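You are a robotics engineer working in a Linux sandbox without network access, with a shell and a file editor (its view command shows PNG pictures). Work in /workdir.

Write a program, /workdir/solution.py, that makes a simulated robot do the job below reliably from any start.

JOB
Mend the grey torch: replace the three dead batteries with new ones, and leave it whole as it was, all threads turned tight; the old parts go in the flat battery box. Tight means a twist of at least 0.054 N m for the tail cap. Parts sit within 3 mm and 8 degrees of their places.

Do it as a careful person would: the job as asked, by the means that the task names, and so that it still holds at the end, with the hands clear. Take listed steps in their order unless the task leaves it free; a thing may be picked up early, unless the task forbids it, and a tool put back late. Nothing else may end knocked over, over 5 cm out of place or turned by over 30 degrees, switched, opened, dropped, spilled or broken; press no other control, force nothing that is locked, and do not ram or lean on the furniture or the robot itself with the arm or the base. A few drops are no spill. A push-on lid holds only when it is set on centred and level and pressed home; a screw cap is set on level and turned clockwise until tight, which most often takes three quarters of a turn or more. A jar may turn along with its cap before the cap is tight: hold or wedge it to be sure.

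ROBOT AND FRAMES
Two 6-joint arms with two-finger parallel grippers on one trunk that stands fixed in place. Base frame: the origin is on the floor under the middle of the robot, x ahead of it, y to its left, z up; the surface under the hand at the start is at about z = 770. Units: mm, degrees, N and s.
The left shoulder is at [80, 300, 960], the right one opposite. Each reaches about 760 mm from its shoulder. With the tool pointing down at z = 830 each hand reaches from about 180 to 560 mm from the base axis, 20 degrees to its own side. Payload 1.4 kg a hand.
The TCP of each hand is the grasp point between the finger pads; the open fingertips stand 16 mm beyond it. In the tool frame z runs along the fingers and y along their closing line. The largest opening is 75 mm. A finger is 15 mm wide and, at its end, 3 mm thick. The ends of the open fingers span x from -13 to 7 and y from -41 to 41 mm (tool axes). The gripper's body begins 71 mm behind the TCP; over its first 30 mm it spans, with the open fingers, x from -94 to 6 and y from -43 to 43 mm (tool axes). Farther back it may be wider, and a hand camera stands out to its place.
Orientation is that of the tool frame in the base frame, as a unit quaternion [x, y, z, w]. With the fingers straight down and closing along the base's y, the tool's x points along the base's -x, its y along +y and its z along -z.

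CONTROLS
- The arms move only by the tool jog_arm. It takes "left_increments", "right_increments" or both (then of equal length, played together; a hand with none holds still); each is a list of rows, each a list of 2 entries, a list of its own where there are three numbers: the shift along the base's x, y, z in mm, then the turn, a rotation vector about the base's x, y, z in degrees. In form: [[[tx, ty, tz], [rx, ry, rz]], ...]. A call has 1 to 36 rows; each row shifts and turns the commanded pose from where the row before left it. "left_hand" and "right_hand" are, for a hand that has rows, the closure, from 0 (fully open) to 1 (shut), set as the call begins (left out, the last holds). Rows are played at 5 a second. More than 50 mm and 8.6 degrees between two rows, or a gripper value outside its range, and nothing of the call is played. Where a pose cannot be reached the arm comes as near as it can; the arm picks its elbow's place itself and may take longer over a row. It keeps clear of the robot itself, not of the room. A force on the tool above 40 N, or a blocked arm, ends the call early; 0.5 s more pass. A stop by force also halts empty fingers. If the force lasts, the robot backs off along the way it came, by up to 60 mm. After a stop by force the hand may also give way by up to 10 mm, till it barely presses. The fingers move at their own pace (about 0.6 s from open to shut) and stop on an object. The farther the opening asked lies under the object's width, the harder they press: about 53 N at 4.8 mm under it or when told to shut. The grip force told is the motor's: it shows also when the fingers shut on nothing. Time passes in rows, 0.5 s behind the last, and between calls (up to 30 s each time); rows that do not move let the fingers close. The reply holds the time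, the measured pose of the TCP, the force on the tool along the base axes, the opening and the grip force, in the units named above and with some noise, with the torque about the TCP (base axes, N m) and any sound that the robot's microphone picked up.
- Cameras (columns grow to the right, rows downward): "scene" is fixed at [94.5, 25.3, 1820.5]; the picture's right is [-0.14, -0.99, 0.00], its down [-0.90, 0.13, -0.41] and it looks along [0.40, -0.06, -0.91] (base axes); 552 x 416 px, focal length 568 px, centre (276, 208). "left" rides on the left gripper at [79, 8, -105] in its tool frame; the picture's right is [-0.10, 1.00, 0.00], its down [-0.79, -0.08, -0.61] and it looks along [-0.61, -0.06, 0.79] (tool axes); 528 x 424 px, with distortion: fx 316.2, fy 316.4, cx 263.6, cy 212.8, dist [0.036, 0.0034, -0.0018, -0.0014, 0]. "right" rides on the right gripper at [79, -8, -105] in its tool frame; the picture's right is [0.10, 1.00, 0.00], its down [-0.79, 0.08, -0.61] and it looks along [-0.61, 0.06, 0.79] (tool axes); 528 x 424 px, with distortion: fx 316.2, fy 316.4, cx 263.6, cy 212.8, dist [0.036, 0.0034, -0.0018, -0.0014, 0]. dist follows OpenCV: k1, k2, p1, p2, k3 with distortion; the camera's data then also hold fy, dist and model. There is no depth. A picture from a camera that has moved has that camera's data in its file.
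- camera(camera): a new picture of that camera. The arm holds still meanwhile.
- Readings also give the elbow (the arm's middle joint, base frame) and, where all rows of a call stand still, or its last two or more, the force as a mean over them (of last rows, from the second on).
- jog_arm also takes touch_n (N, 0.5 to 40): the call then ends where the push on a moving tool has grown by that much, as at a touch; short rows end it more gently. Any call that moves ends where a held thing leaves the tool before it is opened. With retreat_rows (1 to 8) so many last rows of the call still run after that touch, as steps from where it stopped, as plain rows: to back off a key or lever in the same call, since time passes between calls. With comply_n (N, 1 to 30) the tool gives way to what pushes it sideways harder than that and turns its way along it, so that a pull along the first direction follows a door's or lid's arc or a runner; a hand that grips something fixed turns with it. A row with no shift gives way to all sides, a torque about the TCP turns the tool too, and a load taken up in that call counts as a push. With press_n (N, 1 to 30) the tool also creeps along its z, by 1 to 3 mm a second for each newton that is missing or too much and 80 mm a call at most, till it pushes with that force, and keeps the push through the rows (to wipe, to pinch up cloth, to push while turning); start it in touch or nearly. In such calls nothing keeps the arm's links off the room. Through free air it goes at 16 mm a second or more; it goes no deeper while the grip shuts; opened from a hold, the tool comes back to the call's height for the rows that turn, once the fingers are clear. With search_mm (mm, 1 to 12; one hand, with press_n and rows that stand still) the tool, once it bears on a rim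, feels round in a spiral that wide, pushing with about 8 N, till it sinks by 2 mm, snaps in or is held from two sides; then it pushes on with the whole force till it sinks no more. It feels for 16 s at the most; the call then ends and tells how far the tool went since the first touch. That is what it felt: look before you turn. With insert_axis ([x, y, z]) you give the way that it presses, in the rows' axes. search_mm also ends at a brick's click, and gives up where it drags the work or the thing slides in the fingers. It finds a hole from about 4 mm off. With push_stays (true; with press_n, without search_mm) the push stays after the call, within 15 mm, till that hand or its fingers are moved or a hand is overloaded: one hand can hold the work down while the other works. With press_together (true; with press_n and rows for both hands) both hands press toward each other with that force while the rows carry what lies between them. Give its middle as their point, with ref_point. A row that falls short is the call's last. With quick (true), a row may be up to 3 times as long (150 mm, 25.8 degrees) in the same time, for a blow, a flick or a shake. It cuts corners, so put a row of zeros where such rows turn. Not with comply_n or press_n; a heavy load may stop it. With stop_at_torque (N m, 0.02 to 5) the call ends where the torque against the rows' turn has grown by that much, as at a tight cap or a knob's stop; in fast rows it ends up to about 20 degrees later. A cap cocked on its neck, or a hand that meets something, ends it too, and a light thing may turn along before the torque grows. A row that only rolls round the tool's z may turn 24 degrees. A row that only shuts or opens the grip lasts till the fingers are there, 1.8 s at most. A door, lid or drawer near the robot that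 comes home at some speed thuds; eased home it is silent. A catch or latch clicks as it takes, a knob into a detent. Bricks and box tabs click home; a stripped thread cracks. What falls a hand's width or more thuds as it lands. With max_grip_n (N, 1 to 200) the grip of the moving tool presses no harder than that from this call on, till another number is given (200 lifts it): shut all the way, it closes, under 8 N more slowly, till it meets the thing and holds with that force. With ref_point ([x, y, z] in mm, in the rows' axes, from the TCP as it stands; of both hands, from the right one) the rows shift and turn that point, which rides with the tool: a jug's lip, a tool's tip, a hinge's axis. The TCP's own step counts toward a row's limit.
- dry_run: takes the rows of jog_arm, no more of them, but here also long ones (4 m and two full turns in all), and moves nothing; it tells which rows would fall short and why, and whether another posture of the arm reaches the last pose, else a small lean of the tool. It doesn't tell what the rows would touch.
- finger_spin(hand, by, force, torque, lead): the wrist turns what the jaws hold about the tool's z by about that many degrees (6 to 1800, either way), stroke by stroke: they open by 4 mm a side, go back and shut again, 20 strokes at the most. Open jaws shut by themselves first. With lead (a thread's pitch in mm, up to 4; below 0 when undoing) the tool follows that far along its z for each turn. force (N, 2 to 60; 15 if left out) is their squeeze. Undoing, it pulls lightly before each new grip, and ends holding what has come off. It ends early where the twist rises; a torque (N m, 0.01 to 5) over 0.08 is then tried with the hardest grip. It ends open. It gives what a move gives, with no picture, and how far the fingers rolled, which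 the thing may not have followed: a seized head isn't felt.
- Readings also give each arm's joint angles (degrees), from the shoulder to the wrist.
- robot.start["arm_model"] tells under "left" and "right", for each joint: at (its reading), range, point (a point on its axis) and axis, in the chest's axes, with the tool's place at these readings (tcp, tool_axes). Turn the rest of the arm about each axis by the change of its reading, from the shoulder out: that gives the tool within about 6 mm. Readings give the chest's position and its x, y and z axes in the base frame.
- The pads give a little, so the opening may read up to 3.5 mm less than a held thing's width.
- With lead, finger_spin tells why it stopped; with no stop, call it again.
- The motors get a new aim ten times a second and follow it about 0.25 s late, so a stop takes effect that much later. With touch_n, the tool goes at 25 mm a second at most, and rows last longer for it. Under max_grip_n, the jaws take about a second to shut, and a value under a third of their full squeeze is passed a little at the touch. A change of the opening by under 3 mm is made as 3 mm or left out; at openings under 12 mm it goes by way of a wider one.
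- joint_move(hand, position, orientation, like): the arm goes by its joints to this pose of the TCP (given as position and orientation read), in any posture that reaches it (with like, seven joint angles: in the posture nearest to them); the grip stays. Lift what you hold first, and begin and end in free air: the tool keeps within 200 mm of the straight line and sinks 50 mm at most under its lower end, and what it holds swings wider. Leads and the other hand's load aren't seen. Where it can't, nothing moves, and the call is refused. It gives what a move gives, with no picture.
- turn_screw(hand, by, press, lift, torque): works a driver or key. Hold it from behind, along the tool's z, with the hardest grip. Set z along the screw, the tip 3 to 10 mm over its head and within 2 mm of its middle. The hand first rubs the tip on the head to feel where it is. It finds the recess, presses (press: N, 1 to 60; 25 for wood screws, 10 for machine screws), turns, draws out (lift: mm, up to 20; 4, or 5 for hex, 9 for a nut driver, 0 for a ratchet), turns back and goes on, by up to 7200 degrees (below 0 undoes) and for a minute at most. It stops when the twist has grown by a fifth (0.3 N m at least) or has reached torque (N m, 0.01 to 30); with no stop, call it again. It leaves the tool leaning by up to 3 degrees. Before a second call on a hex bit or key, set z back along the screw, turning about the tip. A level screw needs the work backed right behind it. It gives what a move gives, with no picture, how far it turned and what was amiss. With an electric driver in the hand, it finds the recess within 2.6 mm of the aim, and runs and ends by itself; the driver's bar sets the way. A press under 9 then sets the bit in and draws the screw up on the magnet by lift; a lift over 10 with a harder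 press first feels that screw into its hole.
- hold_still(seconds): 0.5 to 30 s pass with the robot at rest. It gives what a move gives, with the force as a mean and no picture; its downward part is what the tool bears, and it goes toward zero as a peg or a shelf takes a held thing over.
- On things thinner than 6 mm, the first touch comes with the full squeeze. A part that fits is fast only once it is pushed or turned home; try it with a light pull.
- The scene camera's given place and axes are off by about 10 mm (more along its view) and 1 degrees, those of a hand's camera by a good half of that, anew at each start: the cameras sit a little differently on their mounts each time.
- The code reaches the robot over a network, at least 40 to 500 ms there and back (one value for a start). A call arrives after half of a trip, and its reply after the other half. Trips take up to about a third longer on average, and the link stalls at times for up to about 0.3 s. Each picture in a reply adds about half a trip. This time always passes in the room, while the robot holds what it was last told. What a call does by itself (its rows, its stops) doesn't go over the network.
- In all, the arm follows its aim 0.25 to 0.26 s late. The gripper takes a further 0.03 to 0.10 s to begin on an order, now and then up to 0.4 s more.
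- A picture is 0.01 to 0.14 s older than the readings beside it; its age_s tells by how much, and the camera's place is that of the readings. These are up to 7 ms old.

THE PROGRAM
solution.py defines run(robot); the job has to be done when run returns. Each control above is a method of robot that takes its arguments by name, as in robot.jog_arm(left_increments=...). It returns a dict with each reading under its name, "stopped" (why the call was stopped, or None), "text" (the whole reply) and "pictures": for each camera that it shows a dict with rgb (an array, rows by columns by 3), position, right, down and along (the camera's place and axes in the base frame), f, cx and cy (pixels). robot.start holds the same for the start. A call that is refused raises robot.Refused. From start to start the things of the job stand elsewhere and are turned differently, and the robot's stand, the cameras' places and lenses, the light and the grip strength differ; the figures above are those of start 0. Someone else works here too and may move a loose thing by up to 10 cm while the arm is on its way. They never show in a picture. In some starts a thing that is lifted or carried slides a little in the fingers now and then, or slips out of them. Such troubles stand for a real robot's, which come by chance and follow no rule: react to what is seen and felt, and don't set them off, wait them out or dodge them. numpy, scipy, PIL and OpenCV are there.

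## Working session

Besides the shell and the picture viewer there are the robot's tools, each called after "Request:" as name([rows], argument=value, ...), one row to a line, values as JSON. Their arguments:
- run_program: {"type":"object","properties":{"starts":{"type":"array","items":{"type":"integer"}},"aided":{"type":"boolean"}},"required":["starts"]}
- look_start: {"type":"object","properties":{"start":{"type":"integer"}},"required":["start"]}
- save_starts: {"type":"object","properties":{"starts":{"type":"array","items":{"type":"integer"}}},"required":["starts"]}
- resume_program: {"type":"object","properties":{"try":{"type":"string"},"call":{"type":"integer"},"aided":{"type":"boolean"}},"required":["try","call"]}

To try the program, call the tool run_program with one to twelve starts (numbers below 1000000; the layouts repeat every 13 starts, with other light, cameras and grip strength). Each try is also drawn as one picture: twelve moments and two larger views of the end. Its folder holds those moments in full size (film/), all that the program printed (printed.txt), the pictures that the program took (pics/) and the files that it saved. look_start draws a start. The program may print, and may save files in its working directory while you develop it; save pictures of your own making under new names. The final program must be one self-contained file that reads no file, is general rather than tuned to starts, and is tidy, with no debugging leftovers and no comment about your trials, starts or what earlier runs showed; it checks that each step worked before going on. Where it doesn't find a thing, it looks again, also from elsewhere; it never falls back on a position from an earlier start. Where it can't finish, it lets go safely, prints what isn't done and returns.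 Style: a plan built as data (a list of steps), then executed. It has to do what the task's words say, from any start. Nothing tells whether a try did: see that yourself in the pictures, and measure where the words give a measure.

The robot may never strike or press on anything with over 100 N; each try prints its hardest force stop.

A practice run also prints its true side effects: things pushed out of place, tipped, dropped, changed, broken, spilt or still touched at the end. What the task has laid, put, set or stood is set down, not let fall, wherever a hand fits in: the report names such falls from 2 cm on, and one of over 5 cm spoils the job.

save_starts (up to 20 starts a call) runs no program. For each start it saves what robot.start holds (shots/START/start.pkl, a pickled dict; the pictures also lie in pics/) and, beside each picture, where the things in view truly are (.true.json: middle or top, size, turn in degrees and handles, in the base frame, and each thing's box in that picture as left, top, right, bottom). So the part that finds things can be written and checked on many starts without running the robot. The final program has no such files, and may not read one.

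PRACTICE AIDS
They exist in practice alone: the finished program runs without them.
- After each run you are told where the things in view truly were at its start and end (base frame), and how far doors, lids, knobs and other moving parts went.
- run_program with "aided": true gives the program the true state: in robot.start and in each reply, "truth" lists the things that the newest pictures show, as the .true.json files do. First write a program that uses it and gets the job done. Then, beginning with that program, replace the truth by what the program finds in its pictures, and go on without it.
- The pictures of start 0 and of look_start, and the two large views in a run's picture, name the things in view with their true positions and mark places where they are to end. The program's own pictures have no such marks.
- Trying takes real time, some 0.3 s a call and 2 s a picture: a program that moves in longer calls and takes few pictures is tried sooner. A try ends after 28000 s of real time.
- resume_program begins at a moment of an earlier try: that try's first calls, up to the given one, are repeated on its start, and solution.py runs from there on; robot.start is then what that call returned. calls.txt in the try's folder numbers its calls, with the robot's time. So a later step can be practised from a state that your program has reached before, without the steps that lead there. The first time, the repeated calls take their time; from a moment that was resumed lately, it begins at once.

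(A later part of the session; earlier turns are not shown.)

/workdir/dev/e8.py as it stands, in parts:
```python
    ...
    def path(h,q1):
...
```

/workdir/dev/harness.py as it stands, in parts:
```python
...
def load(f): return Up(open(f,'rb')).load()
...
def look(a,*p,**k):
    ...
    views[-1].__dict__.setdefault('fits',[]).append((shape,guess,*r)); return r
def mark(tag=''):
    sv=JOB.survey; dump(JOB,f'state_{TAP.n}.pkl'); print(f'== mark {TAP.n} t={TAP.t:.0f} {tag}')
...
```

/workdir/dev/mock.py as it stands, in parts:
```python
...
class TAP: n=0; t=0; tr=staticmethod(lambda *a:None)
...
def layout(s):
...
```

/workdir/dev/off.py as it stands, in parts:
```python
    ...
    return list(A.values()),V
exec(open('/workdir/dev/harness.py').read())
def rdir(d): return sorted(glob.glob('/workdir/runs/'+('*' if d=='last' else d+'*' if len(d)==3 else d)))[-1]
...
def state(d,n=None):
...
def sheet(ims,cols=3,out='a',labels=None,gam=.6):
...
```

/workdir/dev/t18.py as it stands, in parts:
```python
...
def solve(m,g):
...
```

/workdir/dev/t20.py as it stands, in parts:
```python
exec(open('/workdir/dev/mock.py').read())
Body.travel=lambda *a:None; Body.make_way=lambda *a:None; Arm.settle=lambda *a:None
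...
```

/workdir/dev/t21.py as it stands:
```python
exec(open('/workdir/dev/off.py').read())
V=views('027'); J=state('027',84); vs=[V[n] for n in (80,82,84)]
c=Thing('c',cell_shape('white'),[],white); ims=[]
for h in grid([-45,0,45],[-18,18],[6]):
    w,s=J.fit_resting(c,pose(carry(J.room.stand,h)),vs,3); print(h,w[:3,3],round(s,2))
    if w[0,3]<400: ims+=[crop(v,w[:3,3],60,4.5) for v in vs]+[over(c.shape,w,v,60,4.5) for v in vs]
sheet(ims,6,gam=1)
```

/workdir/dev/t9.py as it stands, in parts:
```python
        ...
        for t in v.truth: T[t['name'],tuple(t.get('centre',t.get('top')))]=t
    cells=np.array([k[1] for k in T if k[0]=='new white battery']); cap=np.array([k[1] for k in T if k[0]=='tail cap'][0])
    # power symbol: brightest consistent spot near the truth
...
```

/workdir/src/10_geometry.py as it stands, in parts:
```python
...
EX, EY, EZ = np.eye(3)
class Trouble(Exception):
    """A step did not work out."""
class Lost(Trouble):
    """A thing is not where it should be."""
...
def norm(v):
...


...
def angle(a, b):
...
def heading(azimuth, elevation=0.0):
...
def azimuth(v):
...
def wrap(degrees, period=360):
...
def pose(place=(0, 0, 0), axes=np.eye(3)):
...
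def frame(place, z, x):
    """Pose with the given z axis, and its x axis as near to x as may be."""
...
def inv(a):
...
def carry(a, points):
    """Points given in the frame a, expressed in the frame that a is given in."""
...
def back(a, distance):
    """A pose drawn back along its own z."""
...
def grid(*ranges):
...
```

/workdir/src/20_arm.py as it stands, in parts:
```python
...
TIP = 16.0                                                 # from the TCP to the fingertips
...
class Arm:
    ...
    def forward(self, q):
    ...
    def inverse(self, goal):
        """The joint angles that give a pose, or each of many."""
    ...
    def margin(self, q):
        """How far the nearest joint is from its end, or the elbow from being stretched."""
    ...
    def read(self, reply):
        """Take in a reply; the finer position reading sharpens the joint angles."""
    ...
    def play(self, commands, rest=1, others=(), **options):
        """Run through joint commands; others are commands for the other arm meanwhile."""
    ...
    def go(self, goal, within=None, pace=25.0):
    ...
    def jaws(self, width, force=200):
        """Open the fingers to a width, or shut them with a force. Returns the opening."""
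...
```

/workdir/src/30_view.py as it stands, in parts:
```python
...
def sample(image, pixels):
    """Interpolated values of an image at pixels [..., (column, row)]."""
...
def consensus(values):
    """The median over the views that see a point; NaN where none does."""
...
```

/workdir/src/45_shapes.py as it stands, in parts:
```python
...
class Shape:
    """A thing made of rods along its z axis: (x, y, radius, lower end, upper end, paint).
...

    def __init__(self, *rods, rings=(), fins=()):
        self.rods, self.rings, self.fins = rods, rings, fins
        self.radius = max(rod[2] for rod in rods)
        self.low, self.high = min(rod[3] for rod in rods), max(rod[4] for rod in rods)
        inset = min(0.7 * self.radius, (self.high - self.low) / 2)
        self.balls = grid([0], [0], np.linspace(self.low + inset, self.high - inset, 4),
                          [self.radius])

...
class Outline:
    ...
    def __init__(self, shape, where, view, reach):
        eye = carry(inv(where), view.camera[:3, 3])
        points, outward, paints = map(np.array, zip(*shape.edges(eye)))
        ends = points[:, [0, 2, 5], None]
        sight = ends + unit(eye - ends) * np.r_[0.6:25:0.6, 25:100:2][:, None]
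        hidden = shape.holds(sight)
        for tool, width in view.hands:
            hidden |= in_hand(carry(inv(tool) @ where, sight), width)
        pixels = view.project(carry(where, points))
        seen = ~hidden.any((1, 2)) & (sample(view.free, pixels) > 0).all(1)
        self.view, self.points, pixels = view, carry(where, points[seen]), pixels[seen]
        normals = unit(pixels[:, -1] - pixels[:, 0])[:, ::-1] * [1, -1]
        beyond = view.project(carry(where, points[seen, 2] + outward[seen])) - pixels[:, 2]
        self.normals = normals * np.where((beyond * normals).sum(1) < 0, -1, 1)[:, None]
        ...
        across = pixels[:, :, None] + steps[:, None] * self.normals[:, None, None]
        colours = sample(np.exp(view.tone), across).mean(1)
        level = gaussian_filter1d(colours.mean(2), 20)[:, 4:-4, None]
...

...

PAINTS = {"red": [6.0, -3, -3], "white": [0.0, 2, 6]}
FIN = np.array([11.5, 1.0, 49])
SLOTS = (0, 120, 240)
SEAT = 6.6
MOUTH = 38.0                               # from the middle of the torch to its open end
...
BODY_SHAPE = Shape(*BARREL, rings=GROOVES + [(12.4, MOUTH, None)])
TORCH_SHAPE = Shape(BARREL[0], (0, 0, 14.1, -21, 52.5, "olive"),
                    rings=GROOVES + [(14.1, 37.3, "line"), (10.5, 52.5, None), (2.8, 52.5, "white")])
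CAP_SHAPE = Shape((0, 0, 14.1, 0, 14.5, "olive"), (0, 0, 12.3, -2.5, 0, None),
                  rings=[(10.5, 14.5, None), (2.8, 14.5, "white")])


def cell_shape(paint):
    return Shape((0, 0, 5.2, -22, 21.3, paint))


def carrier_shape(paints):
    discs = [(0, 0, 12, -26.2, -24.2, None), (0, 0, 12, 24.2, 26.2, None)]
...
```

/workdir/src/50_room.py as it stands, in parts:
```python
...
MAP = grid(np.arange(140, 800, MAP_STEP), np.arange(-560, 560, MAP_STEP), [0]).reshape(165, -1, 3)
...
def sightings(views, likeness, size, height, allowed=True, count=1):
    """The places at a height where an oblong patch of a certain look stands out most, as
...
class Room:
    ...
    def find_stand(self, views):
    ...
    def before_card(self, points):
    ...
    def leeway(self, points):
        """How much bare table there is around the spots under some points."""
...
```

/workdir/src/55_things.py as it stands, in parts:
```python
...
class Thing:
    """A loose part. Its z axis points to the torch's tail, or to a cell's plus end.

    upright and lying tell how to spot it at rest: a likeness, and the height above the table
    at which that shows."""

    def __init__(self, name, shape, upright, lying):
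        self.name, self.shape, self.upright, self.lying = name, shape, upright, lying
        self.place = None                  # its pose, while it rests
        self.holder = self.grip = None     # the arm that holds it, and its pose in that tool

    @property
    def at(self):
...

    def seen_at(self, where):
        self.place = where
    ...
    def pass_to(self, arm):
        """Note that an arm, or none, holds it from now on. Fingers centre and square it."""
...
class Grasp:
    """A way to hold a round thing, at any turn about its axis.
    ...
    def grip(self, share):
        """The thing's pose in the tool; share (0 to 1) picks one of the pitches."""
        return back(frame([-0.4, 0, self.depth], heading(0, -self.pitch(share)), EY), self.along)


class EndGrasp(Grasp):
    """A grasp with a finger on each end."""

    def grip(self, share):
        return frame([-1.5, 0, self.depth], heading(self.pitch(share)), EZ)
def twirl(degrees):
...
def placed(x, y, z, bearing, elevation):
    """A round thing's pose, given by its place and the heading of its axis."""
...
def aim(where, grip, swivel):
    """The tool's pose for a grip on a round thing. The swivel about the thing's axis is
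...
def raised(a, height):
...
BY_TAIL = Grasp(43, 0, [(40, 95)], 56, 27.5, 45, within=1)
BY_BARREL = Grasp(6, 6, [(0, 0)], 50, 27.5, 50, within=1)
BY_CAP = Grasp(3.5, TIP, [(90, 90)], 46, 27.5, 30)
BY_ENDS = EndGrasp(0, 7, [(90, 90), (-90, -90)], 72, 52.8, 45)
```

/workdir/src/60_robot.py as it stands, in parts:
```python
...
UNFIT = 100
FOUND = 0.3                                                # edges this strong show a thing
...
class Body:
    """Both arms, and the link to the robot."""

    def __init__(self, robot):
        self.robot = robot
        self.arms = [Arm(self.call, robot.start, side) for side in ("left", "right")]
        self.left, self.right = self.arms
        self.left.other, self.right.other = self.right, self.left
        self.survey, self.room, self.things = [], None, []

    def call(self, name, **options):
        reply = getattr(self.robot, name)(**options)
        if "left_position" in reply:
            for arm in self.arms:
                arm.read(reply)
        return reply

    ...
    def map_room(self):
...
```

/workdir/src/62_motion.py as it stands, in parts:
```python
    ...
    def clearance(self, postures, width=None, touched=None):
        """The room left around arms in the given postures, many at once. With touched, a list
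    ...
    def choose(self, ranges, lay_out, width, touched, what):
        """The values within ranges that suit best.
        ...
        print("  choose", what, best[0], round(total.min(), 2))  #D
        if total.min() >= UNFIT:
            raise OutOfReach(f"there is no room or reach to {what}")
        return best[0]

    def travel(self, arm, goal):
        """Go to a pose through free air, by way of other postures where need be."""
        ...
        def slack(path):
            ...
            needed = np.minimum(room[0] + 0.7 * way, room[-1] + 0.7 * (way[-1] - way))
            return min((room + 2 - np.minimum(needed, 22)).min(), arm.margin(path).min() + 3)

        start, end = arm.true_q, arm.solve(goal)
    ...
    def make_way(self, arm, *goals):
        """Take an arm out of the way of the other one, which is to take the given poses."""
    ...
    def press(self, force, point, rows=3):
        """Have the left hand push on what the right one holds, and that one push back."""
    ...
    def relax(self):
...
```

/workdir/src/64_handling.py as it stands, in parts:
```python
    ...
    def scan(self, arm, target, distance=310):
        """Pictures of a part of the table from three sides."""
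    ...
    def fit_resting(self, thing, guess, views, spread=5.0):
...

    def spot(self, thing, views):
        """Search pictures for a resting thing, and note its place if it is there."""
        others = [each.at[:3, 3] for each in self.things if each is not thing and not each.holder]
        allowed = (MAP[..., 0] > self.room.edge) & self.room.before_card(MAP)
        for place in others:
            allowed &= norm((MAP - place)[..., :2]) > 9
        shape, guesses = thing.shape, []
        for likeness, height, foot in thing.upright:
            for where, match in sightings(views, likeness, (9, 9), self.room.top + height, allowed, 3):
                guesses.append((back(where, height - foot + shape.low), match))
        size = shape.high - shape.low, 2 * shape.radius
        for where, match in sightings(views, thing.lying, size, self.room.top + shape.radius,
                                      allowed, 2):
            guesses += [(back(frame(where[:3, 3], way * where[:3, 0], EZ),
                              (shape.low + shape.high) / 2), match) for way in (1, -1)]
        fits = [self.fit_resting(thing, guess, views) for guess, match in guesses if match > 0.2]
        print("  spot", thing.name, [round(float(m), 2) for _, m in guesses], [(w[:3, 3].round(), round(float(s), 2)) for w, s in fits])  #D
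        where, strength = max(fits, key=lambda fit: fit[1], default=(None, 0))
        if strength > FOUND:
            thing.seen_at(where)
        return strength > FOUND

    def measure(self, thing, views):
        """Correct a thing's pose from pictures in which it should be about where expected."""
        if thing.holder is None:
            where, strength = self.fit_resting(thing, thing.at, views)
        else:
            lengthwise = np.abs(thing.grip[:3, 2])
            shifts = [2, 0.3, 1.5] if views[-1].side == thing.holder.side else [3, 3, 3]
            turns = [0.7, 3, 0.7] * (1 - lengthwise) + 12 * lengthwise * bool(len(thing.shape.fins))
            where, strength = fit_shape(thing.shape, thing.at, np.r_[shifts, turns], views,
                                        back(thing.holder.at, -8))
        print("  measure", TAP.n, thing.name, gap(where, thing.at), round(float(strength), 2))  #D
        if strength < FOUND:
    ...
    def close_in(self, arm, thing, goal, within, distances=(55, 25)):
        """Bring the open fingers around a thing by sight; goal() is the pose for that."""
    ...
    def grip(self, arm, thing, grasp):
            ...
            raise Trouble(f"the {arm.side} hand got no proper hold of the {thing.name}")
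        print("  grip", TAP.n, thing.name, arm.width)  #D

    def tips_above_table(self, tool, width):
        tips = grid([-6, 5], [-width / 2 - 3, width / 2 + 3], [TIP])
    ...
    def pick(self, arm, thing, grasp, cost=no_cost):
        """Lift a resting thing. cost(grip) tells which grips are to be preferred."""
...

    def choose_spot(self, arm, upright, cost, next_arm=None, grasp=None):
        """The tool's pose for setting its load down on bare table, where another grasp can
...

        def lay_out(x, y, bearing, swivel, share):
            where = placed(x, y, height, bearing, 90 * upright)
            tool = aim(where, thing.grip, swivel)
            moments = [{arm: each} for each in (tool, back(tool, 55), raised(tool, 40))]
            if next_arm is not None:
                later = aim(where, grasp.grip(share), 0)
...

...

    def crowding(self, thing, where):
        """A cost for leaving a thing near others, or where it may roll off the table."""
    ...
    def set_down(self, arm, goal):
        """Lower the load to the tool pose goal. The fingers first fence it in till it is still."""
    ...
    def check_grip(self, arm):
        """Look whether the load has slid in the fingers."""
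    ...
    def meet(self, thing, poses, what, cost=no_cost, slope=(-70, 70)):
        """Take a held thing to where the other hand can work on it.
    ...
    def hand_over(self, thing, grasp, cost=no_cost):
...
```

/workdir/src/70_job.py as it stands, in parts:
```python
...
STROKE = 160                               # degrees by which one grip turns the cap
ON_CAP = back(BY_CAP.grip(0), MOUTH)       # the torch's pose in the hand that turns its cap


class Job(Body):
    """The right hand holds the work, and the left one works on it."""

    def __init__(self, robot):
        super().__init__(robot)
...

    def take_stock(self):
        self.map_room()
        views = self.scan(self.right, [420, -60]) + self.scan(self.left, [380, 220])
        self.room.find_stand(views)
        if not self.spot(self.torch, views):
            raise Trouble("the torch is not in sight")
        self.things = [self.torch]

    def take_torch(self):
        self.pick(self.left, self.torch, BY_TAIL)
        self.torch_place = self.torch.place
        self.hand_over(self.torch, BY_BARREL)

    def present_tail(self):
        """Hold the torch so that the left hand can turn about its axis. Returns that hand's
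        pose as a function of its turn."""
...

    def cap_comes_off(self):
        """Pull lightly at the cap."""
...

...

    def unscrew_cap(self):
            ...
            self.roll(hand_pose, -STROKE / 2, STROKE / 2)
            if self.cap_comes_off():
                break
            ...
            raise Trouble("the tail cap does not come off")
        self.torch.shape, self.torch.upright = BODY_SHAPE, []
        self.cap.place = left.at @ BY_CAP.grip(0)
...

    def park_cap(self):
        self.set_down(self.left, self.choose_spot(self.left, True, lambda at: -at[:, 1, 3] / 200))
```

View /workdir/v/a.png

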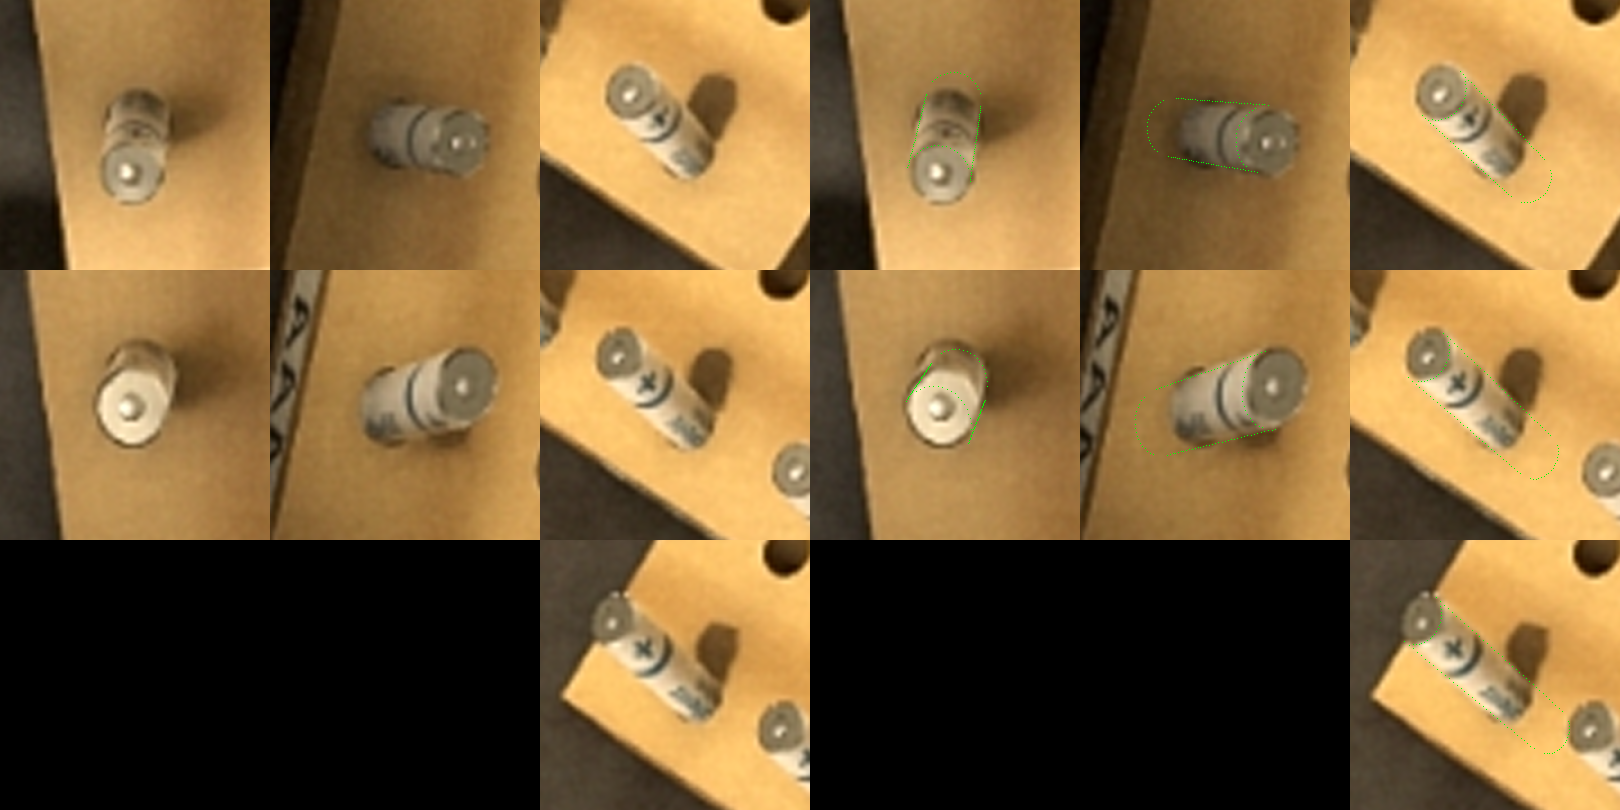

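```bash
cd /workdir; python - <<'E'
def sub(p,*pairs):
    s=open(p).read()
    for a,b in zip(pairs[::2],pairs[1::2]):
        assert s.count(a)==1,(p,a,s.count(a)); s=s.replace(a,b)
    open(p,'w').write(s)
open('dev/ed.py','w').write('''def sub(p,*pairs):
    import glob
    p=glob.glob('/workdir/src/'+p+'*')[0] if '/' not in p else p
    s=open(p).read()
    for a,b in zip(pairs[::2],pairs[1::2]):
        assert s.count(a)==1,(p,a,s.count(a)); s=s.replace(a,b)
    open(p,'w').write(s)
def redef(p,name,text):
    """replace a def/class (any indent) by text"""
    import glob,re
    p=glob.glob('/workdir/src/'+p+'*')[0]; L=open(p).read().split('\\n')
    i=[k for k,l in enumerate(L) if re.match(r' *(def|class) '+name+r'\\b',l)]; assert len(i)==1,(name,i); i=i[0]
    ind=len(L[i])-len(L[i].lstrip()); j=i+1
    while j<len(L) and (not L[j].strip() or len(L[j])-len(L[j].lstrip())>ind): j+=1
    while not L[j-1].strip(): j-=1
    L[i:j+(0 if text else 1)]=text.strip('\\n').split('\\n') if text else []; open(p,'w').write('\\n'.join(L))
''')
sub('src/45_shapes.py','sample(np.exp(view.tone), across)','sample(np.exp(view.tone - view.ground), across)',
'"white": [0.0, 2, 6]}','"white": [0.0, 2, 6], "on wood": [-4.5, 0, 8]}',
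'''def cell_shape(paint):
    return Shape((0, 0, 5.2, -22, 21.3, paint))


''','',
'''(2.8, 14.5, "white")])
''','''(2.8, 14.5, "white")])
DEAD_SHAPE = Shape((0, 0, 5.2, -22, 21.3, "red"))
FRESH_SHAPE = Shape((0, 0, 5.2, -22, 21.3, "white"))
RACKED_SHAPE = Shape((0, 0, 5.2, -6, 21.3, "on wood"))
''')
sub('src/55_things.py','''    upright and lying tell how to spot it at rest: a likeness, and the height above the table
    at which that shows."""

    def __init__(self, name, shape, upright, lying):
        self.name, self.shape, self.upright, self.lying = name, shape, upright, lying
        self.place = None                  # its pose, while it rests
        self.holder = self.grip = None     # the arm that holds it, and its pose in that tool
''','''    likeness tells how to spot it. It is always set down so that the arm taker can lift it
    again with the grasp usual."""

    def __init__(self, name, shape, likeness, taker, usual):
        self.name, self.shape, self.likeness = name, shape, likeness
        self.taker, self.usual = taker, usual
        self.place = None                  # its pose, while it rests
        self.holder = self.grasp = None    # the arm that holds it, and how
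        self.grip = None                   # its pose in that arm's tool
        self.spills = False                # whether its z axis must never point down
''','''BY_ENDS = EndGrasp(0, 7, [(90, 90), (-90, -90)], 72, 52.8, 45)
''','''BY_ENDS = EndGrasp(0, 7, [(90, 90), (-90, -90)], 72, 52.8, 45)
BY_WAIST = Grasp(10, 8, [(180, 180)], 42, 20.5, 35, within=1)
BY_TOP = Grasp(8, 13.5, [(35, 45), (138, 145)], 28, 9.4, 30)
BY_MIDDLE = Grasp(0, 14, [(0, 0), (180, 180)], 24, 9.4, 25, within=0.6)
FROM_SLOT = Grasp(0, 16.4, [(0, 0), (180, 180)], 14, 9.4, 25, within=0.5)
''')
E
python - <<'E'
import sys; sys.path.insert(0,'/workdir/dev'); from ed import *
sub('62','''            return min((room + 2 - np.minimum(needed, 22)).min(), arm.margin(path).min() + 3)
''','''            if arm.load and arm.load.spills and (arm.forward(path) @ arm.load.grip)[:, 2, 2].min() < 0:
                return -1
            return min((room + 2 - np.minimum(needed, 22)).min(), arm.margin(path).min() + 3)
''')
redef('64','spot','''
    def spot(self, thing, views):
        """Search pictures for a resting thing, and note its place if it is there."""
        allowed = (MAP[..., 0] > self.room.edge) & self.room.before_card(MAP)
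        for each in self.things:
            if each is not thing and each.holder is None:
                allowed &= norm((MAP - each.at[:3, 3])[..., :2]) > 9
        shape, top, guesses = thing.shape, self.room.top, []
        length = shape.high - shape.low
        if shape in (TORCH_SHAPE, CAP_SHAPE):
            guesses = [(back(where, shape.high), match) for where, match
                       in sightings(views, power_symbol, (9, 9), top + length, allowed, 3)]
        for where, match in sightings(views, thing.likeness, (length, 2 * shape.radius),
                                      top + shape.radius, allowed, 2):
            guesses += [(back(frame(where[:3, 3], way * where[:3, 0], EZ),
                              (shape.low + shape.high) / 2), match) for way in (1, -1)]
        fits = [self.fit_resting(thing, guess, views) for guess, match in guesses if match > 0.2]
        print("  spot", thing.name, [round(float(m), 2) for _, m in guesses], [(w[:3, 3].round(), round(float(s), 2)) for w, s in fits])  #D
        axis = EZ if thing.at is None else thing.at[:3, 2]
        where, strength = max(fits, key=lambda fit: fit[1] + 0.1 * fit[0][:3, 2] @ axis,
                              default=(None, 0))
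        if strength > FOUND:
            thing.seen_at(where)
        return strength > FOUND

    def find(self, thing, arm):
        """Look for a resting thing where it was last, and then all over the table."""
        places = [] if thing.at is None else [thing.at[:2, 3]]
        for place in places + [(380, 200), (400, 20)]:
            if self.spot(thing, self.scan(arm, place)):
                return
        raise Lost(thing)
''')
sub('64','''        print("  grip", TAP.n, thing.name, arm.width)  #D
''','''        print("  grip", TAP.n, thing.name, arm.width)  #D
        thing.grasp = grasp
''')
redef('64','choose_spot','''
    def put_down(self, arm, cost=no_cost):
        """Set an arm's load, if any, on bare table. cost(where) tells which spots are best."""
        def lay_out(x, y, bearing, swivel, share):
            where = placed(x, y, height, bearing, 90 * upright)
            tool, later = aim(where, thing.grip, swivel), aim(where, thing.usual.grip(share), 0)
            return (cost(where) + self.crowding(thing, where) + 5 * np.abs(tool[:, 2, 1])
                    + self.tips_above_table(raised(tool, 3), arm.width + 12),
                    [{arm: each} for each in (tool, back(tool, 55), raised(tool, 40))]
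                    + [{thing.taker: later}, {thing.taker: back(later, 55)}])

        thing = arm.load
        if thing is None:
            return
        upright = thing.usual in (BY_TAIL, BY_CAP)
        height = self.room.top + (-thing.shape.low if upright else thing.shape.radius)
        x, y, bearing, swivel, _ = self.choose(
            [(self.room.edge, 520), (-220, 420), (-180, 180), (-180, 180) if upright else (-12, 12),
             (0, 1)], lay_out, thing.usual.opening, [thing], f"set down the {thing.name}")
        self.set_down(arm, aim(placed(x, y, height, bearing, 90 * upright), thing.grip, swivel))
''')
s=open('/workdir/src/64_handling.py').read().rstrip('\n')+'''

    def hold(self, arm, thing, grasp, cost=no_cost):
        """See to it that an arm has a thing in a certain grasp."""
        if arm.load is thing and thing.grasp is grasp:
            return
        self.put_down(arm)
        if thing.holder is None:
            self.pick(arm, thing, grasp, cost)
        else:
            self.hand_over(thing, grasp, cost)


'''
open('/workdir/src/64_handling.py','w').write(s)
redef('70','__init__','''
    def __init__(self, robot):
        super().__init__(robot)
        left, right = self.arms
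        self.torch = Thing("torch", TORCH_SHAPE, olive, right, BY_BARREL)
        self.cap = Thing("tail cap", CAP_SHAPE, olive, left, BY_CAP)
        self.paints = ["red"] * 3              # of the cells in the carrier's slots
        self.carrier = Thing("carrier", carrier_shape(self.paints), bright_red, right, BY_ENDS)
        self.dead = [Thing("dead cell", DEAD_SHAPE, bright_red, right, BY_MIDDLE) for _ in SLOTS]
        self.fresh = [Thing("new cell", RACKED_SHAPE, white, left, BY_MIDDLE) for _ in SLOTS]
        self.seats = [twirl(slot) @ pose(SEAT * EX) for slot in SLOTS]
        self.torch_place = None
''')
redef('70','take_stock','''
    def take_stock(self):
        self.map_room()
        views = self.scan(self.right, [420, -60]) + self.scan(self.left, [380, 220])
        self.room.find_stand(views)
        if not self.spot(self.torch, views):
            raise Trouble("the torch is not in sight")
        fits = [self.fit_resting(self.fresh[0], pose(hole), views[3:], 3)
                for hole in carry(self.room.stand, grid([-45, 0, 45], [-18, 18], [6]))]
        print("  cells", [(w[:3, 3].round(), round(float(s), 2)) for w, s in fits])  #D
        fits = sorted(fits, key=lambda fit: -fit[1])[:3]
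        for cell, (where, _) in zip(self.fresh, sorted(fits, key=lambda fit: fit[0][1, 3])):
            cell.place = where
        self.things = [self.torch, *self.fresh]
''')
sub('70','self.torch.shape, self.torch.upright = BODY_SHAPE, []','self.torch.shape, self.torch.spills = BODY_SHAPE, True',
'''in the hand that turns its cap
''','''in the hand that turns its cap
WORK_SIDE = heading(0, 25)                 # where the slot in work faces, in the right tool
# How the body is tipped and drawn off the carrier: the distance of its mouth from where the
# carrier is to lie, that mouth's height, and the body's slope.
TIPPING = np.array([[-12, 60, 15], [-12, 20, 0], [-12, 24, -40], [3, 31, -30], [15, 18, -8],
                    [44, 18, -8], [50, 60, 0]], float)
''')
redef('70','park_cap','''
    def park_cap(self):
        self.put_down(self.left, lambda where: -where[:, 1, 3] / 200)

    def tip_out_carrier(self):
        """Let the carrier slide till it meets the table, and draw the body off it."""
        def course(x, y, bearing, swivel):
            spot = placed(x, y, self.room.top, bearing, 0)
            mouths = [placed(*back(spot, away)[..., :2, 3].T, self.room.top + height, bearing, slope)
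                      for away, height, slope in TIPPING]
            return raised(spot, 12), [aim(back(each, MOUTH), torch.grip, swivel) for each in mouths]

        def lay_out(*values):
            where, tools = course(*values[:4])
            later = [aim(where, BY_ENDS.grip(values[4]), swivel) for swivel in (-25, 25)]
            return (self.crowding(carrier, where) + np.abs(values[3]) / 20,
                    [{right: tool} for tool in tools + later])

        right, torch, carrier = self.right, self.torch, self.carrier
        self.hold(right, torch, BY_BARREL)
        values = self.choose([(self.room.edge, 520), (-200, 250), (-180, 180), (-25, 25), (0, 1)],
                             lay_out, None, [torch], "tip out the carrier")[:4]
        self.make_way(self.left, *course(*values)[1])
        self.travel(right, course(*values)[1][0])
        self.check_grip(right)
        carrier.place, tools = course(*values)
        for tool in tools[1:]:
            right.go(tool, 2, pace=4)
        torch.spills = False
        self.things.append(carrier)

    def lay_body(self):
        self.make_way(self.right, self.left.forward(self.left.solve(aim(raised(self.carrier.at, 100), BY_ENDS.grip(0), 0))))

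    # -- the cells

    def present_slot(self, paint):
        """Hold the carrier by its ends, with a slot that has such a cell to the work side."""
        def askew(grip):
            return np.array([angle((grip @ self.seats[slot])[..., :3, 0], WORK_SIDE)
                             for slot in slots])

        def cost(grip):
            return (askew(grip).min(0) / 15) ** 2

        def off_slot(grip):
            return (wrap(azimuth(-grip[:, 2, :3]), 120) / 10) ** 2

        slots = [slot for slot, each in enumerate(self.paints) if each == paint]
        for _ in range(4):
            self.hold(self.right, self.carrier, BY_ENDS, cost)
            print("  askew", askew(self.carrier.grip))  #D
            if askew(self.carrier.grip).min() < 30:
                return slots[askew(self.carrier.grip).argmin()]
            self.hold(self.left, self.carrier, BY_WAIST, off_slot)
        raise Trouble("the carrier does not turn the right way")

    def note_slot(self, slot, paint):
        self.paints[slot] = paint
        self.carrier.shape = carrier_shape(self.paints)

    def pull_cell(self, cell):
        def poses(where, _, share):
            return [where @ self.seats[slot] @ inv(FROM_SLOT.inward(share))]

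        left, carrier, slot = self.left, self.carrier, self.present_slot("red")
        choice = self.meet(carrier, poses, "pull a cell")
        left.jaws(FROM_SLOT.opening + 10)
        self.close_in(left, carrier, lambda: back(poses(carrier.at, *choice)[0], 12), 0.5, (45, 15))
        left.jaws(FROM_SLOT.opening)
        self.right.look()  #D
        left.go(poses(carrier.at, *choice)[0], 0.5, pace=3)
        self.right.look()  #D
        self.grip(left, cell, FROM_SLOT)
        cell.place = carrier.at @ self.seats[slot]
        cell.pass_to(left)
        if not self.comes_free((6, 9, 12, 16, 20)):
            cell.pass_to(None)
            left.jaws(FROM_SLOT.opening)
            left.go(back(left.at, 40))
            raise Trouble("a dead cell sticks in the carrier")
        self.note_slot(slot, None)
        self.things.append(cell)
        self.check_grip(left)
        self.put_down(left)

    def fetch_cell(self, cell):
        self.pick(self.left, cell, BY_TOP)
        cell.shape = FRESH_SHAPE
        self.put_down(self.left)
''')
redef('70','lay_body','')
redef('70','cap_comes_off','''
    def comes_free(self, forces):
        """Pull the left hand straight back from the work, harder and harder, till it gives."""
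        def distance():
            return carry(inv(left.at), work.at[:3, 3])[2]

        left, work, commands = self.left, self.right.load, [arm.command for arm in self.arms]
        before = distance()
        for force in forces:
            self.press(-force * left.at[:3, 2], carry(left.at, TIP * EZ))
            print("  pull", TAP.n, force, round(distance() - before, 1), left.width)  #D
            if distance() - before > 3 + force / 2:
                self.relax()
                left.go(back(left.at, 25), pace=8)
                return True
        left.play(commands[:1], 2, commands[1:])
        return False
''')
sub('70','self.cap_comes_off()','self.comes_free([5])')
sub('55','''EY), self.along)
''','''EY), self.along)

    def inward(self, share):
        """The same grip, turned so that the thing's x axis points back to the wrist."""
        grip = self.grip(share)
        return frame(grip[..., :3, 3], grip[..., :3, 2], -EZ)
''')
E
cat > dev/t16.py <<'E'
exec(open('/workdir/dev/mock.py').read())
def _grip(s,a,t,g): a.jaws(g.width); t.grasp=g
Body.grip=_grip
def _free(s,f): s.left.go(back(s.left.at,40)); return True
Job.comes_free=_free
for s in map(int,sys.argv[1:]):
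    j=layout(s); t=time.time(); j.torch.place=pose(np.array([p for n,p in j.T if n=='torch'][0])-[3,0,2.5]); j.things=[j.torch]+j.fresh; print('---',s,j.room.edge)
    for c,p in zip(j.fresh,sorted([p for n,p in j.T if n=='new white battery'],key=lambda p:p[1])): c.place=pose(np.array(p)-[3,0,2.5])
    try:
        j.take_torch(); j.unscrew_cap(); j.park_cap(); j.tip_out_carrier(); j.carrier.place=j.carrier.place@twirl(s*37)
        for d,f in zip(j.dead,j.fresh):
            j.pull_cell(d); j.fetch_cell(f); j.hold(j.left,f,BY_MIDDLE); f.pass_to(None); j.things.remove(f); j.note_slot(j.paints.index(None),'white')
    except Trouble as e: print('TROUBLE',e,[f.name for f in traceback.extract_tb(e.__traceback__)])
    print(round(time.time()-t,1),TAP.t,TAP.n,TAP.pics)
E
python dev/t21.py; python dev/t16.py 3 0
```

```text
--- 3 228.0
  choose pick up the torch [164.61   0.91] 0.1
  measure 3 torch [0. 0. 0. 0. 0. 0.] 1.0
  measure 5 torch [0. 0. 0. 0. 0. 0.] 1.0
  measure 7 torch [0. 0. 0. 0. 0. 0.] 1.0
  choose hand over the torch [401.94 126.21 850.   133.41  38.18  32.93 -19.41   0.1 ] 1.54
  measure 13 torch [ 0.  0.  0. -0. -0.  0.] 1.0
  measure 15 torch [ 0.  0.  0. -0.  0.  0.] 1.0
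  measure 17 torch [ 0.  0.  0.  0. -0.  0.] 1.0
  choose turn the cap [421.75 122.53 852.8  139.49  38.69 -26.45   9.88   0.63] 2.41
  measure 26 torch [ 0.  0.  0. -0.  0.  0.] 1.0
  measure 28 torch [ 0.  0.  0. -0.  0.  0.] 1.0
  measure 30 torch [ 0.  0.  0. -0.  0.  0.] 1.0
  choose set down the tail cap [ 338.28   25.94 -148.22 -133.36    0.41] 102.62
TROUBLE there is no room or reach to set down the tail cap ['<module>', 'park_cap', 'put_down', 'choose']
3.1 66.6 34 9
--- 0 324.0
  choose pick up the torch [-106.46    0.47] 0.87
  measure 3 torch [0. 0. 0. 0. 0. 0.] 1.0
  measure 5 torch [0. 0. 0. 0. 0. 0.] 1.0
  measure 7 torch [0. 0. 0. 0. 0. 0.] 1.0
  choose hand over the torch [425.01 -88.43 850.   133.95  39.4   63.4  -24.12   0.8 ] 1.46
  measure 13 torch [0. 0. 0. 0. 0. 0.] 1.0
  measure 15 torch [ 0.  0.  0. -0.  0. -0.] 1.0
  measure 17 torch [ 0.  0.  0. -0. -0. -0.] 1.0
  choose turn the cap [420.7  -31.45 850.   119.27  30.67  -5.55  38.63   0.1 ] 2.57
  measure 26 torch [ 0.  0.  0. -0. -0.  0.] 1.0
  measure 28 torch [ 0.  0.  0. -0. -0.  0.] 1.0
  measure 30 torch [ 0.  0.  0. -0. -0.  0.] 1.0
  choose set down the tail cap [434.06 420.     7.19 -45.72   0.99] 103.32
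TROUBLE there is no room or reach to set down the tail cap ['<module>', 'park_cap', 'put_down', 'choose']
3.4 68.0 34 9Traceback (most recent call last):
  File "/workdir/dev/t21.py", line 3, in <module>
    c=Thing('c',cell_shape('white'),[],white); ims=[]
                ^^^^^^^^^^
NameError: name 'cell_shape' is not defined
```

```bash
cd /workdir; python - <<'E'
import sys; sys.path.insert(0,'/workdir/dev'); from ed import *
sub('64','''            tool, later = aim(where, thing.grip, swivel), aim(where, thing.usual.grip(share), 0)
''','''            tool = aim(where, thing.grip, swivel)
            later = aim(where, thing.usual.grip(share), swivel * upright)
''')
E
python dev/t16.py 3 0 | grep -v measure
```

```text
--- 3 228.0
  choose pick up the torch [164.61   0.91] 0.1
  choose hand over the torch [401.94 126.21 850.   133.41  38.18  32.93 -19.41   0.1 ] 1.54
  choose turn the cap [421.75 122.53 852.8  139.49  38.69 -26.45   9.88   0.63] 2.41
  choose set down the tail cap [337.49 420.    32.97 -56.3    0.19] -1.8
  choose tip out the carrier [321.19  35.97 -68.12   1.07   0.93] 103.03
TROUBLE there is no room or reach to tip out the carrier ['<module>', 'tip_out_carrier', 'choose']
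4.7 84.09999999999998 43 11
--- 0 324.0
  choose pick up the torch [-106.46    0.47] 0.87
  choose hand over the torch [425.01 -88.43 850.   133.95  39.4   63.4  -24.12   0.8 ] 1.46
  choose turn the cap [420.7  -31.45 850.   119.27  30.67  -5.55  38.63   0.1 ] 2.57
  choose set down the tail cap [434.16 420.    93.95 -53.01   0.32] -1.77
  choose tip out the carrier [ 386.84 -112.34  138.45   -1.21    0.4 ] 1.81
  choose set down the torch [431.89 -38.63 170.18  -2.62   0.35] 0.57
  choose pick up the carrier [18.17  0.44] 1.83
  askew [ 18.16 138.16 101.84]
  choose pull a cell [422.21  -0.73 850.    30.03  26.83  76.28  39.9    0.79] 1.53
  choose set down the dead cell [392.42  30.14   1.13  -0.05   1.  ] 1.03
  choose make way [ 434.84 -100.05  886.61   -8.08] 1.75
  choose pick up the new cell [31.22  0.5 ] 1.62
  choose set down the new cell [516.08 420.   133.53   0.01   0.23] 3.08
  choose pick up the new cell [-3.32  0.35] 0.62
  askew [138.16 101.84]
  choose hand over the carrier [413.05 -92.11 884.51  57.65  47.26  39.81 -67.81   1.  ] 1.95
  choose hand over the carrier [418.21 -29.31 850.25  14.87  33.78 -67.36  46.17   0.88] 1.51
  askew [120.22   0.22]
  choose pull a cell [ 418.56  -32.5   850.   -160.25  -26.16  -61.07  127.07    0.18] 1.45
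  choose set down the dead cell [396.64  91.65 158.46  -2.94   0.67] 1.74
  choose make way [413.97 -67.78 850.     0.3 ] 1.0
  choose pick up the new cell [33.33  0.5 ] 1.66
  choose set down the new cell [520.   420.   133.08  -0.02   0.29] 3.1
  choose pick up the new cell [-3.85  0.11] 0.63
  askew [120.22]
  choose hand over the carrier [440.    -0.28 875.95 -25.29  30.79  48.15 -65.3    0.01] 1.85
  choose hand over the carrier [ 420.85    0.7   862.69 -154.52   -6.86   71.82  -44.84    0.37] 2.48
  askew [2.45]
  choose pull a cell [413.55 -93.15 873.02  17.42   3.12  46.24 151.98   0.26] 1.76
  choose set down the dead cell [ 434.22 -117.48   26.23  -11.22    0.64] 1.95
  choose make way [ 480.   -219.81  850.     -6.31] 2.78
  choose pick up the new cell [-96.25   0.5 ] 1.62
  choose set down the new cell [ 433.86  250.4  -128.82    0.      0.21] 3.15
  choose pick up the new cell [0.   0.25] 0.53
23.2 542.8 275 77
```

```bash
cd /workdir; cat > dev/t22.py <<'E'
exec(open('/workdir/dev/off.py').read())
ims=[]
for s in (0,1,2,3,4,5,6,7,9,10,11):
    j=state(f'014_start{s}',72); j.map_room(); r=j.room
    c=np.nan_to_num(consensus([v.values(np.exp(v.tone-v.ground),MAP+r.top*EZ) for v in j.survey]))*60
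    lw=r.leeway(MAP); c[(lw>18)&(lw<24)]=(0,255,0); c[(lw>50)&(lw<55)]=(255,255,0)
    ims.append(cv2.resize(np.uint8(np.clip(c,0,255))[::-1,::-1],None,fx=1.9,fy=1.9))
sheet(ims,3,labels=(0,1,2,3,4,5,6,7,9,10,11),gam=.8)
E
python dev/t22.py >/dev/null
```

```text
(no output)
```

View /workdir/v/a.png

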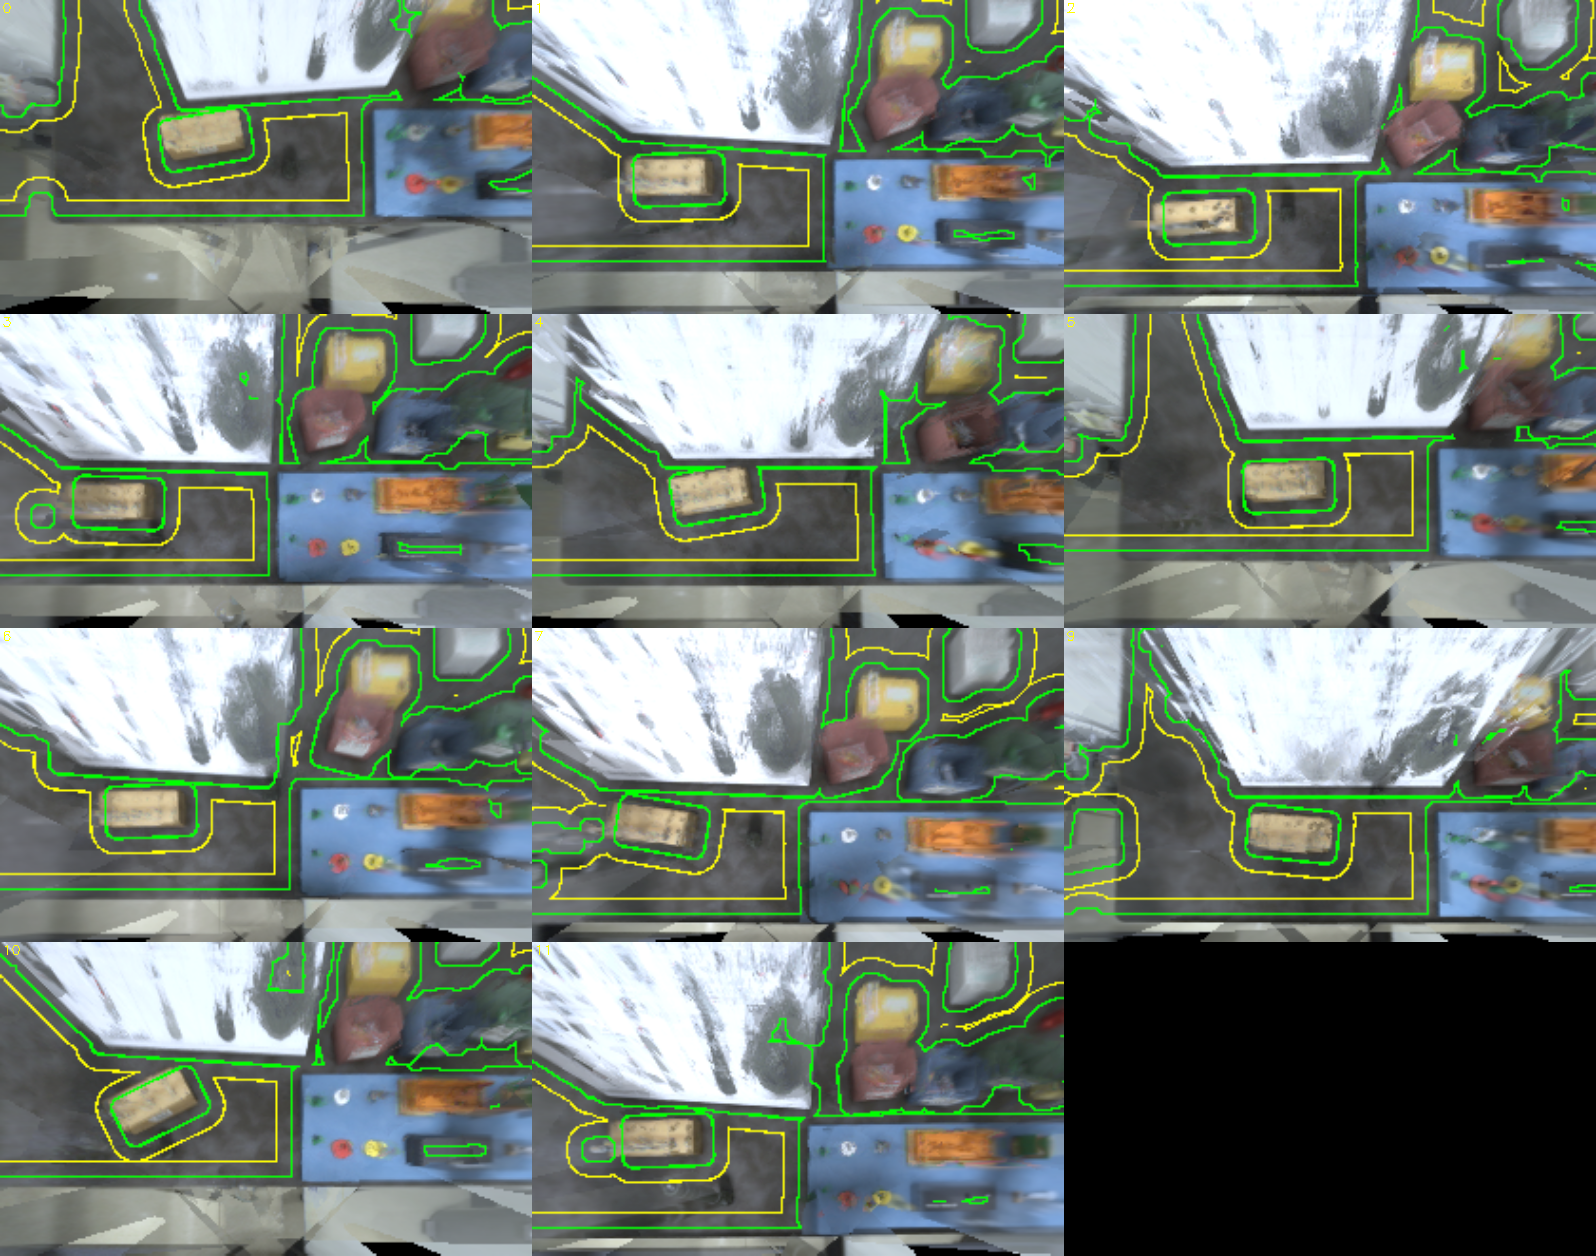

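```bash
cd /workdir; python - <<'E'
p='dev/harness.py'; s=open(p).read()
s=s.replace("def mark(tag=''):","""def explain(s,lay_out,v,width,touched):
    c,ms=lay_out(*np.array([v],float).T); print('    cost',np.round(c,2),np.round(v,1))
    for m in ms:
        q={a:a.inverse(t) for a,t in m.items()}
        print('     ',[(a.side,x[0].round(),a.margin(x)[0].round()) for a,x in q.items()],'room',s.clearance(q,width,touched).round(1))
def mark(tag=''):""",1)
open(p,'w').write(s)
import sys; sys.path.insert(0,'/workdir/dev'); from ed import *
sub('62','''        if total.min() >= UNFIT:
''','''        globals()["WHY"] = lambda v=best[0]: explain(self, lay_out, v, width, touched)  #D
        if total.min() >= UNFIT:
            WHY()  #D
''')
E
cat dev/t16.py > dev/tmp.py; echo "WHY([340,60,180,0,.2]); WHY([340,60,180,0,.8])" >> dev/tmp.py;  python dev/tmp.py 3 | grep -v measure | sed 's/np.float64//g;s/array//g' | tail -34
```

```text
  choose set down the tail cap [337.49 420.    32.97 -56.3    0.19] -1.8
  choose tip out the carrier [321.19  35.97 -68.12   1.07   0.93] 103.03
    cost [1.32] [321.2  36.  -68.1   1.1   0.9]
      [('right', ([ 64.,  60.,  54.,  75., 102., -47.]), (14.0))] room [48.2]
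      [('right', ([ 60.,  50.,  76.,  53.,  91., -52.]), (37.0))] room [47.2]
      [('right', ([ 45.,  31., 107.,  22.,  54., -60.]), (51.0))] room [-1.1]
      [('right', ([ 51.,  34.,  98.,  31.,  65., -56.]), (59.0))] room [25.7]
      [('right', ([ 61.,  48.,  78.,  48.,  84., -51.]), (42.0))] room [48.]
      [('right', ([ 63.,  53.,  70.,  52.,  85., -48.]), (38.0))] room [55.5]
      [('right', ([ 66.,  59.,  50.,  70.,  91., -46.]), (20.0))] room [76.3]
      [('right', ([48., 68., 48., 77., 84., 26.]), (13.0))] room [38.1]
      [('right', ([ 59.,  30., 119.,   0., 111.,  31.]), (56.0))] room [16.3]
TROUBLE there is no room or reach to tip out the carrier ['<module>', 'tip_out_carrier', 'choose']
4.8 84.09999999999998 43 11
    cost [0.] [340.   60.  180.    0.    0.2]
      [('right', ([ 44.,  83.,   9., 100.,  80.,  43.]), (-16.0))] room [55.5]
      [('right', ([47., 60., 57., 63., 90., 47.]), (27.0))] room [57.5]
      [('right', ([ 60.,  36.,  99.,  22., 124.,  53.]), (55.0))] room [36.3]
      [('right', ([ 55.,  40.,  88.,  33., 114.,  51.]), (57.0))] room [63.]
      [('right', ([47., 58., 59., 57., 96., 47.]), (33.0))] room [39.]
      [('right', ([45., 65., 46., 63., 96., 44.]), (21.0))] room [10.]
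      [('right', ([42., 82.,  6., 93., 90., 42.]), (-19.0))] room [18.1]
      [('right', ([ 47.,  36., 109.,   7.,  66., -37.]), (63.0))] room [-24.3]
      [('right', ([ 59.,  86.,  11.,  95.,  97., -31.]), (-14.0))] room [45.4]
    cost [0.] [340.   60.  180.    0.    0.8]
      [('right', ([ 44.,  83.,   9., 100.,  80.,  43.]), (-16.0))] room [55.5]
      [('right', ([47., 60., 57., 63., 90., 47.]), (27.0))] room [57.5]
      [('right', ([ 60.,  36.,  99.,  22., 124.,  53.]), (55.0))] room [36.3]
      [('right', ([ 55.,  40.,  88.,  33., 114.,  51.]), (57.0))] room [63.]
      [('right', ([47., 58., 59., 57., 96., 47.]), (33.0))] room [39.]
      [('right', ([45., 65., 46., 63., 96., 44.]), (21.0))] room [10.]
      [('right', ([42., 82.,  6., 93., 90., 42.]), (-19.0))] room [18.1]
      [('right', ([ 46.,  38., 105.,  28.,  81., 137.]), (-16.0))] room [13.1]
      [('right', ([ 58.,  89.,   6., 118., 108., 153.]), (-32.0))] room [13.2]
```

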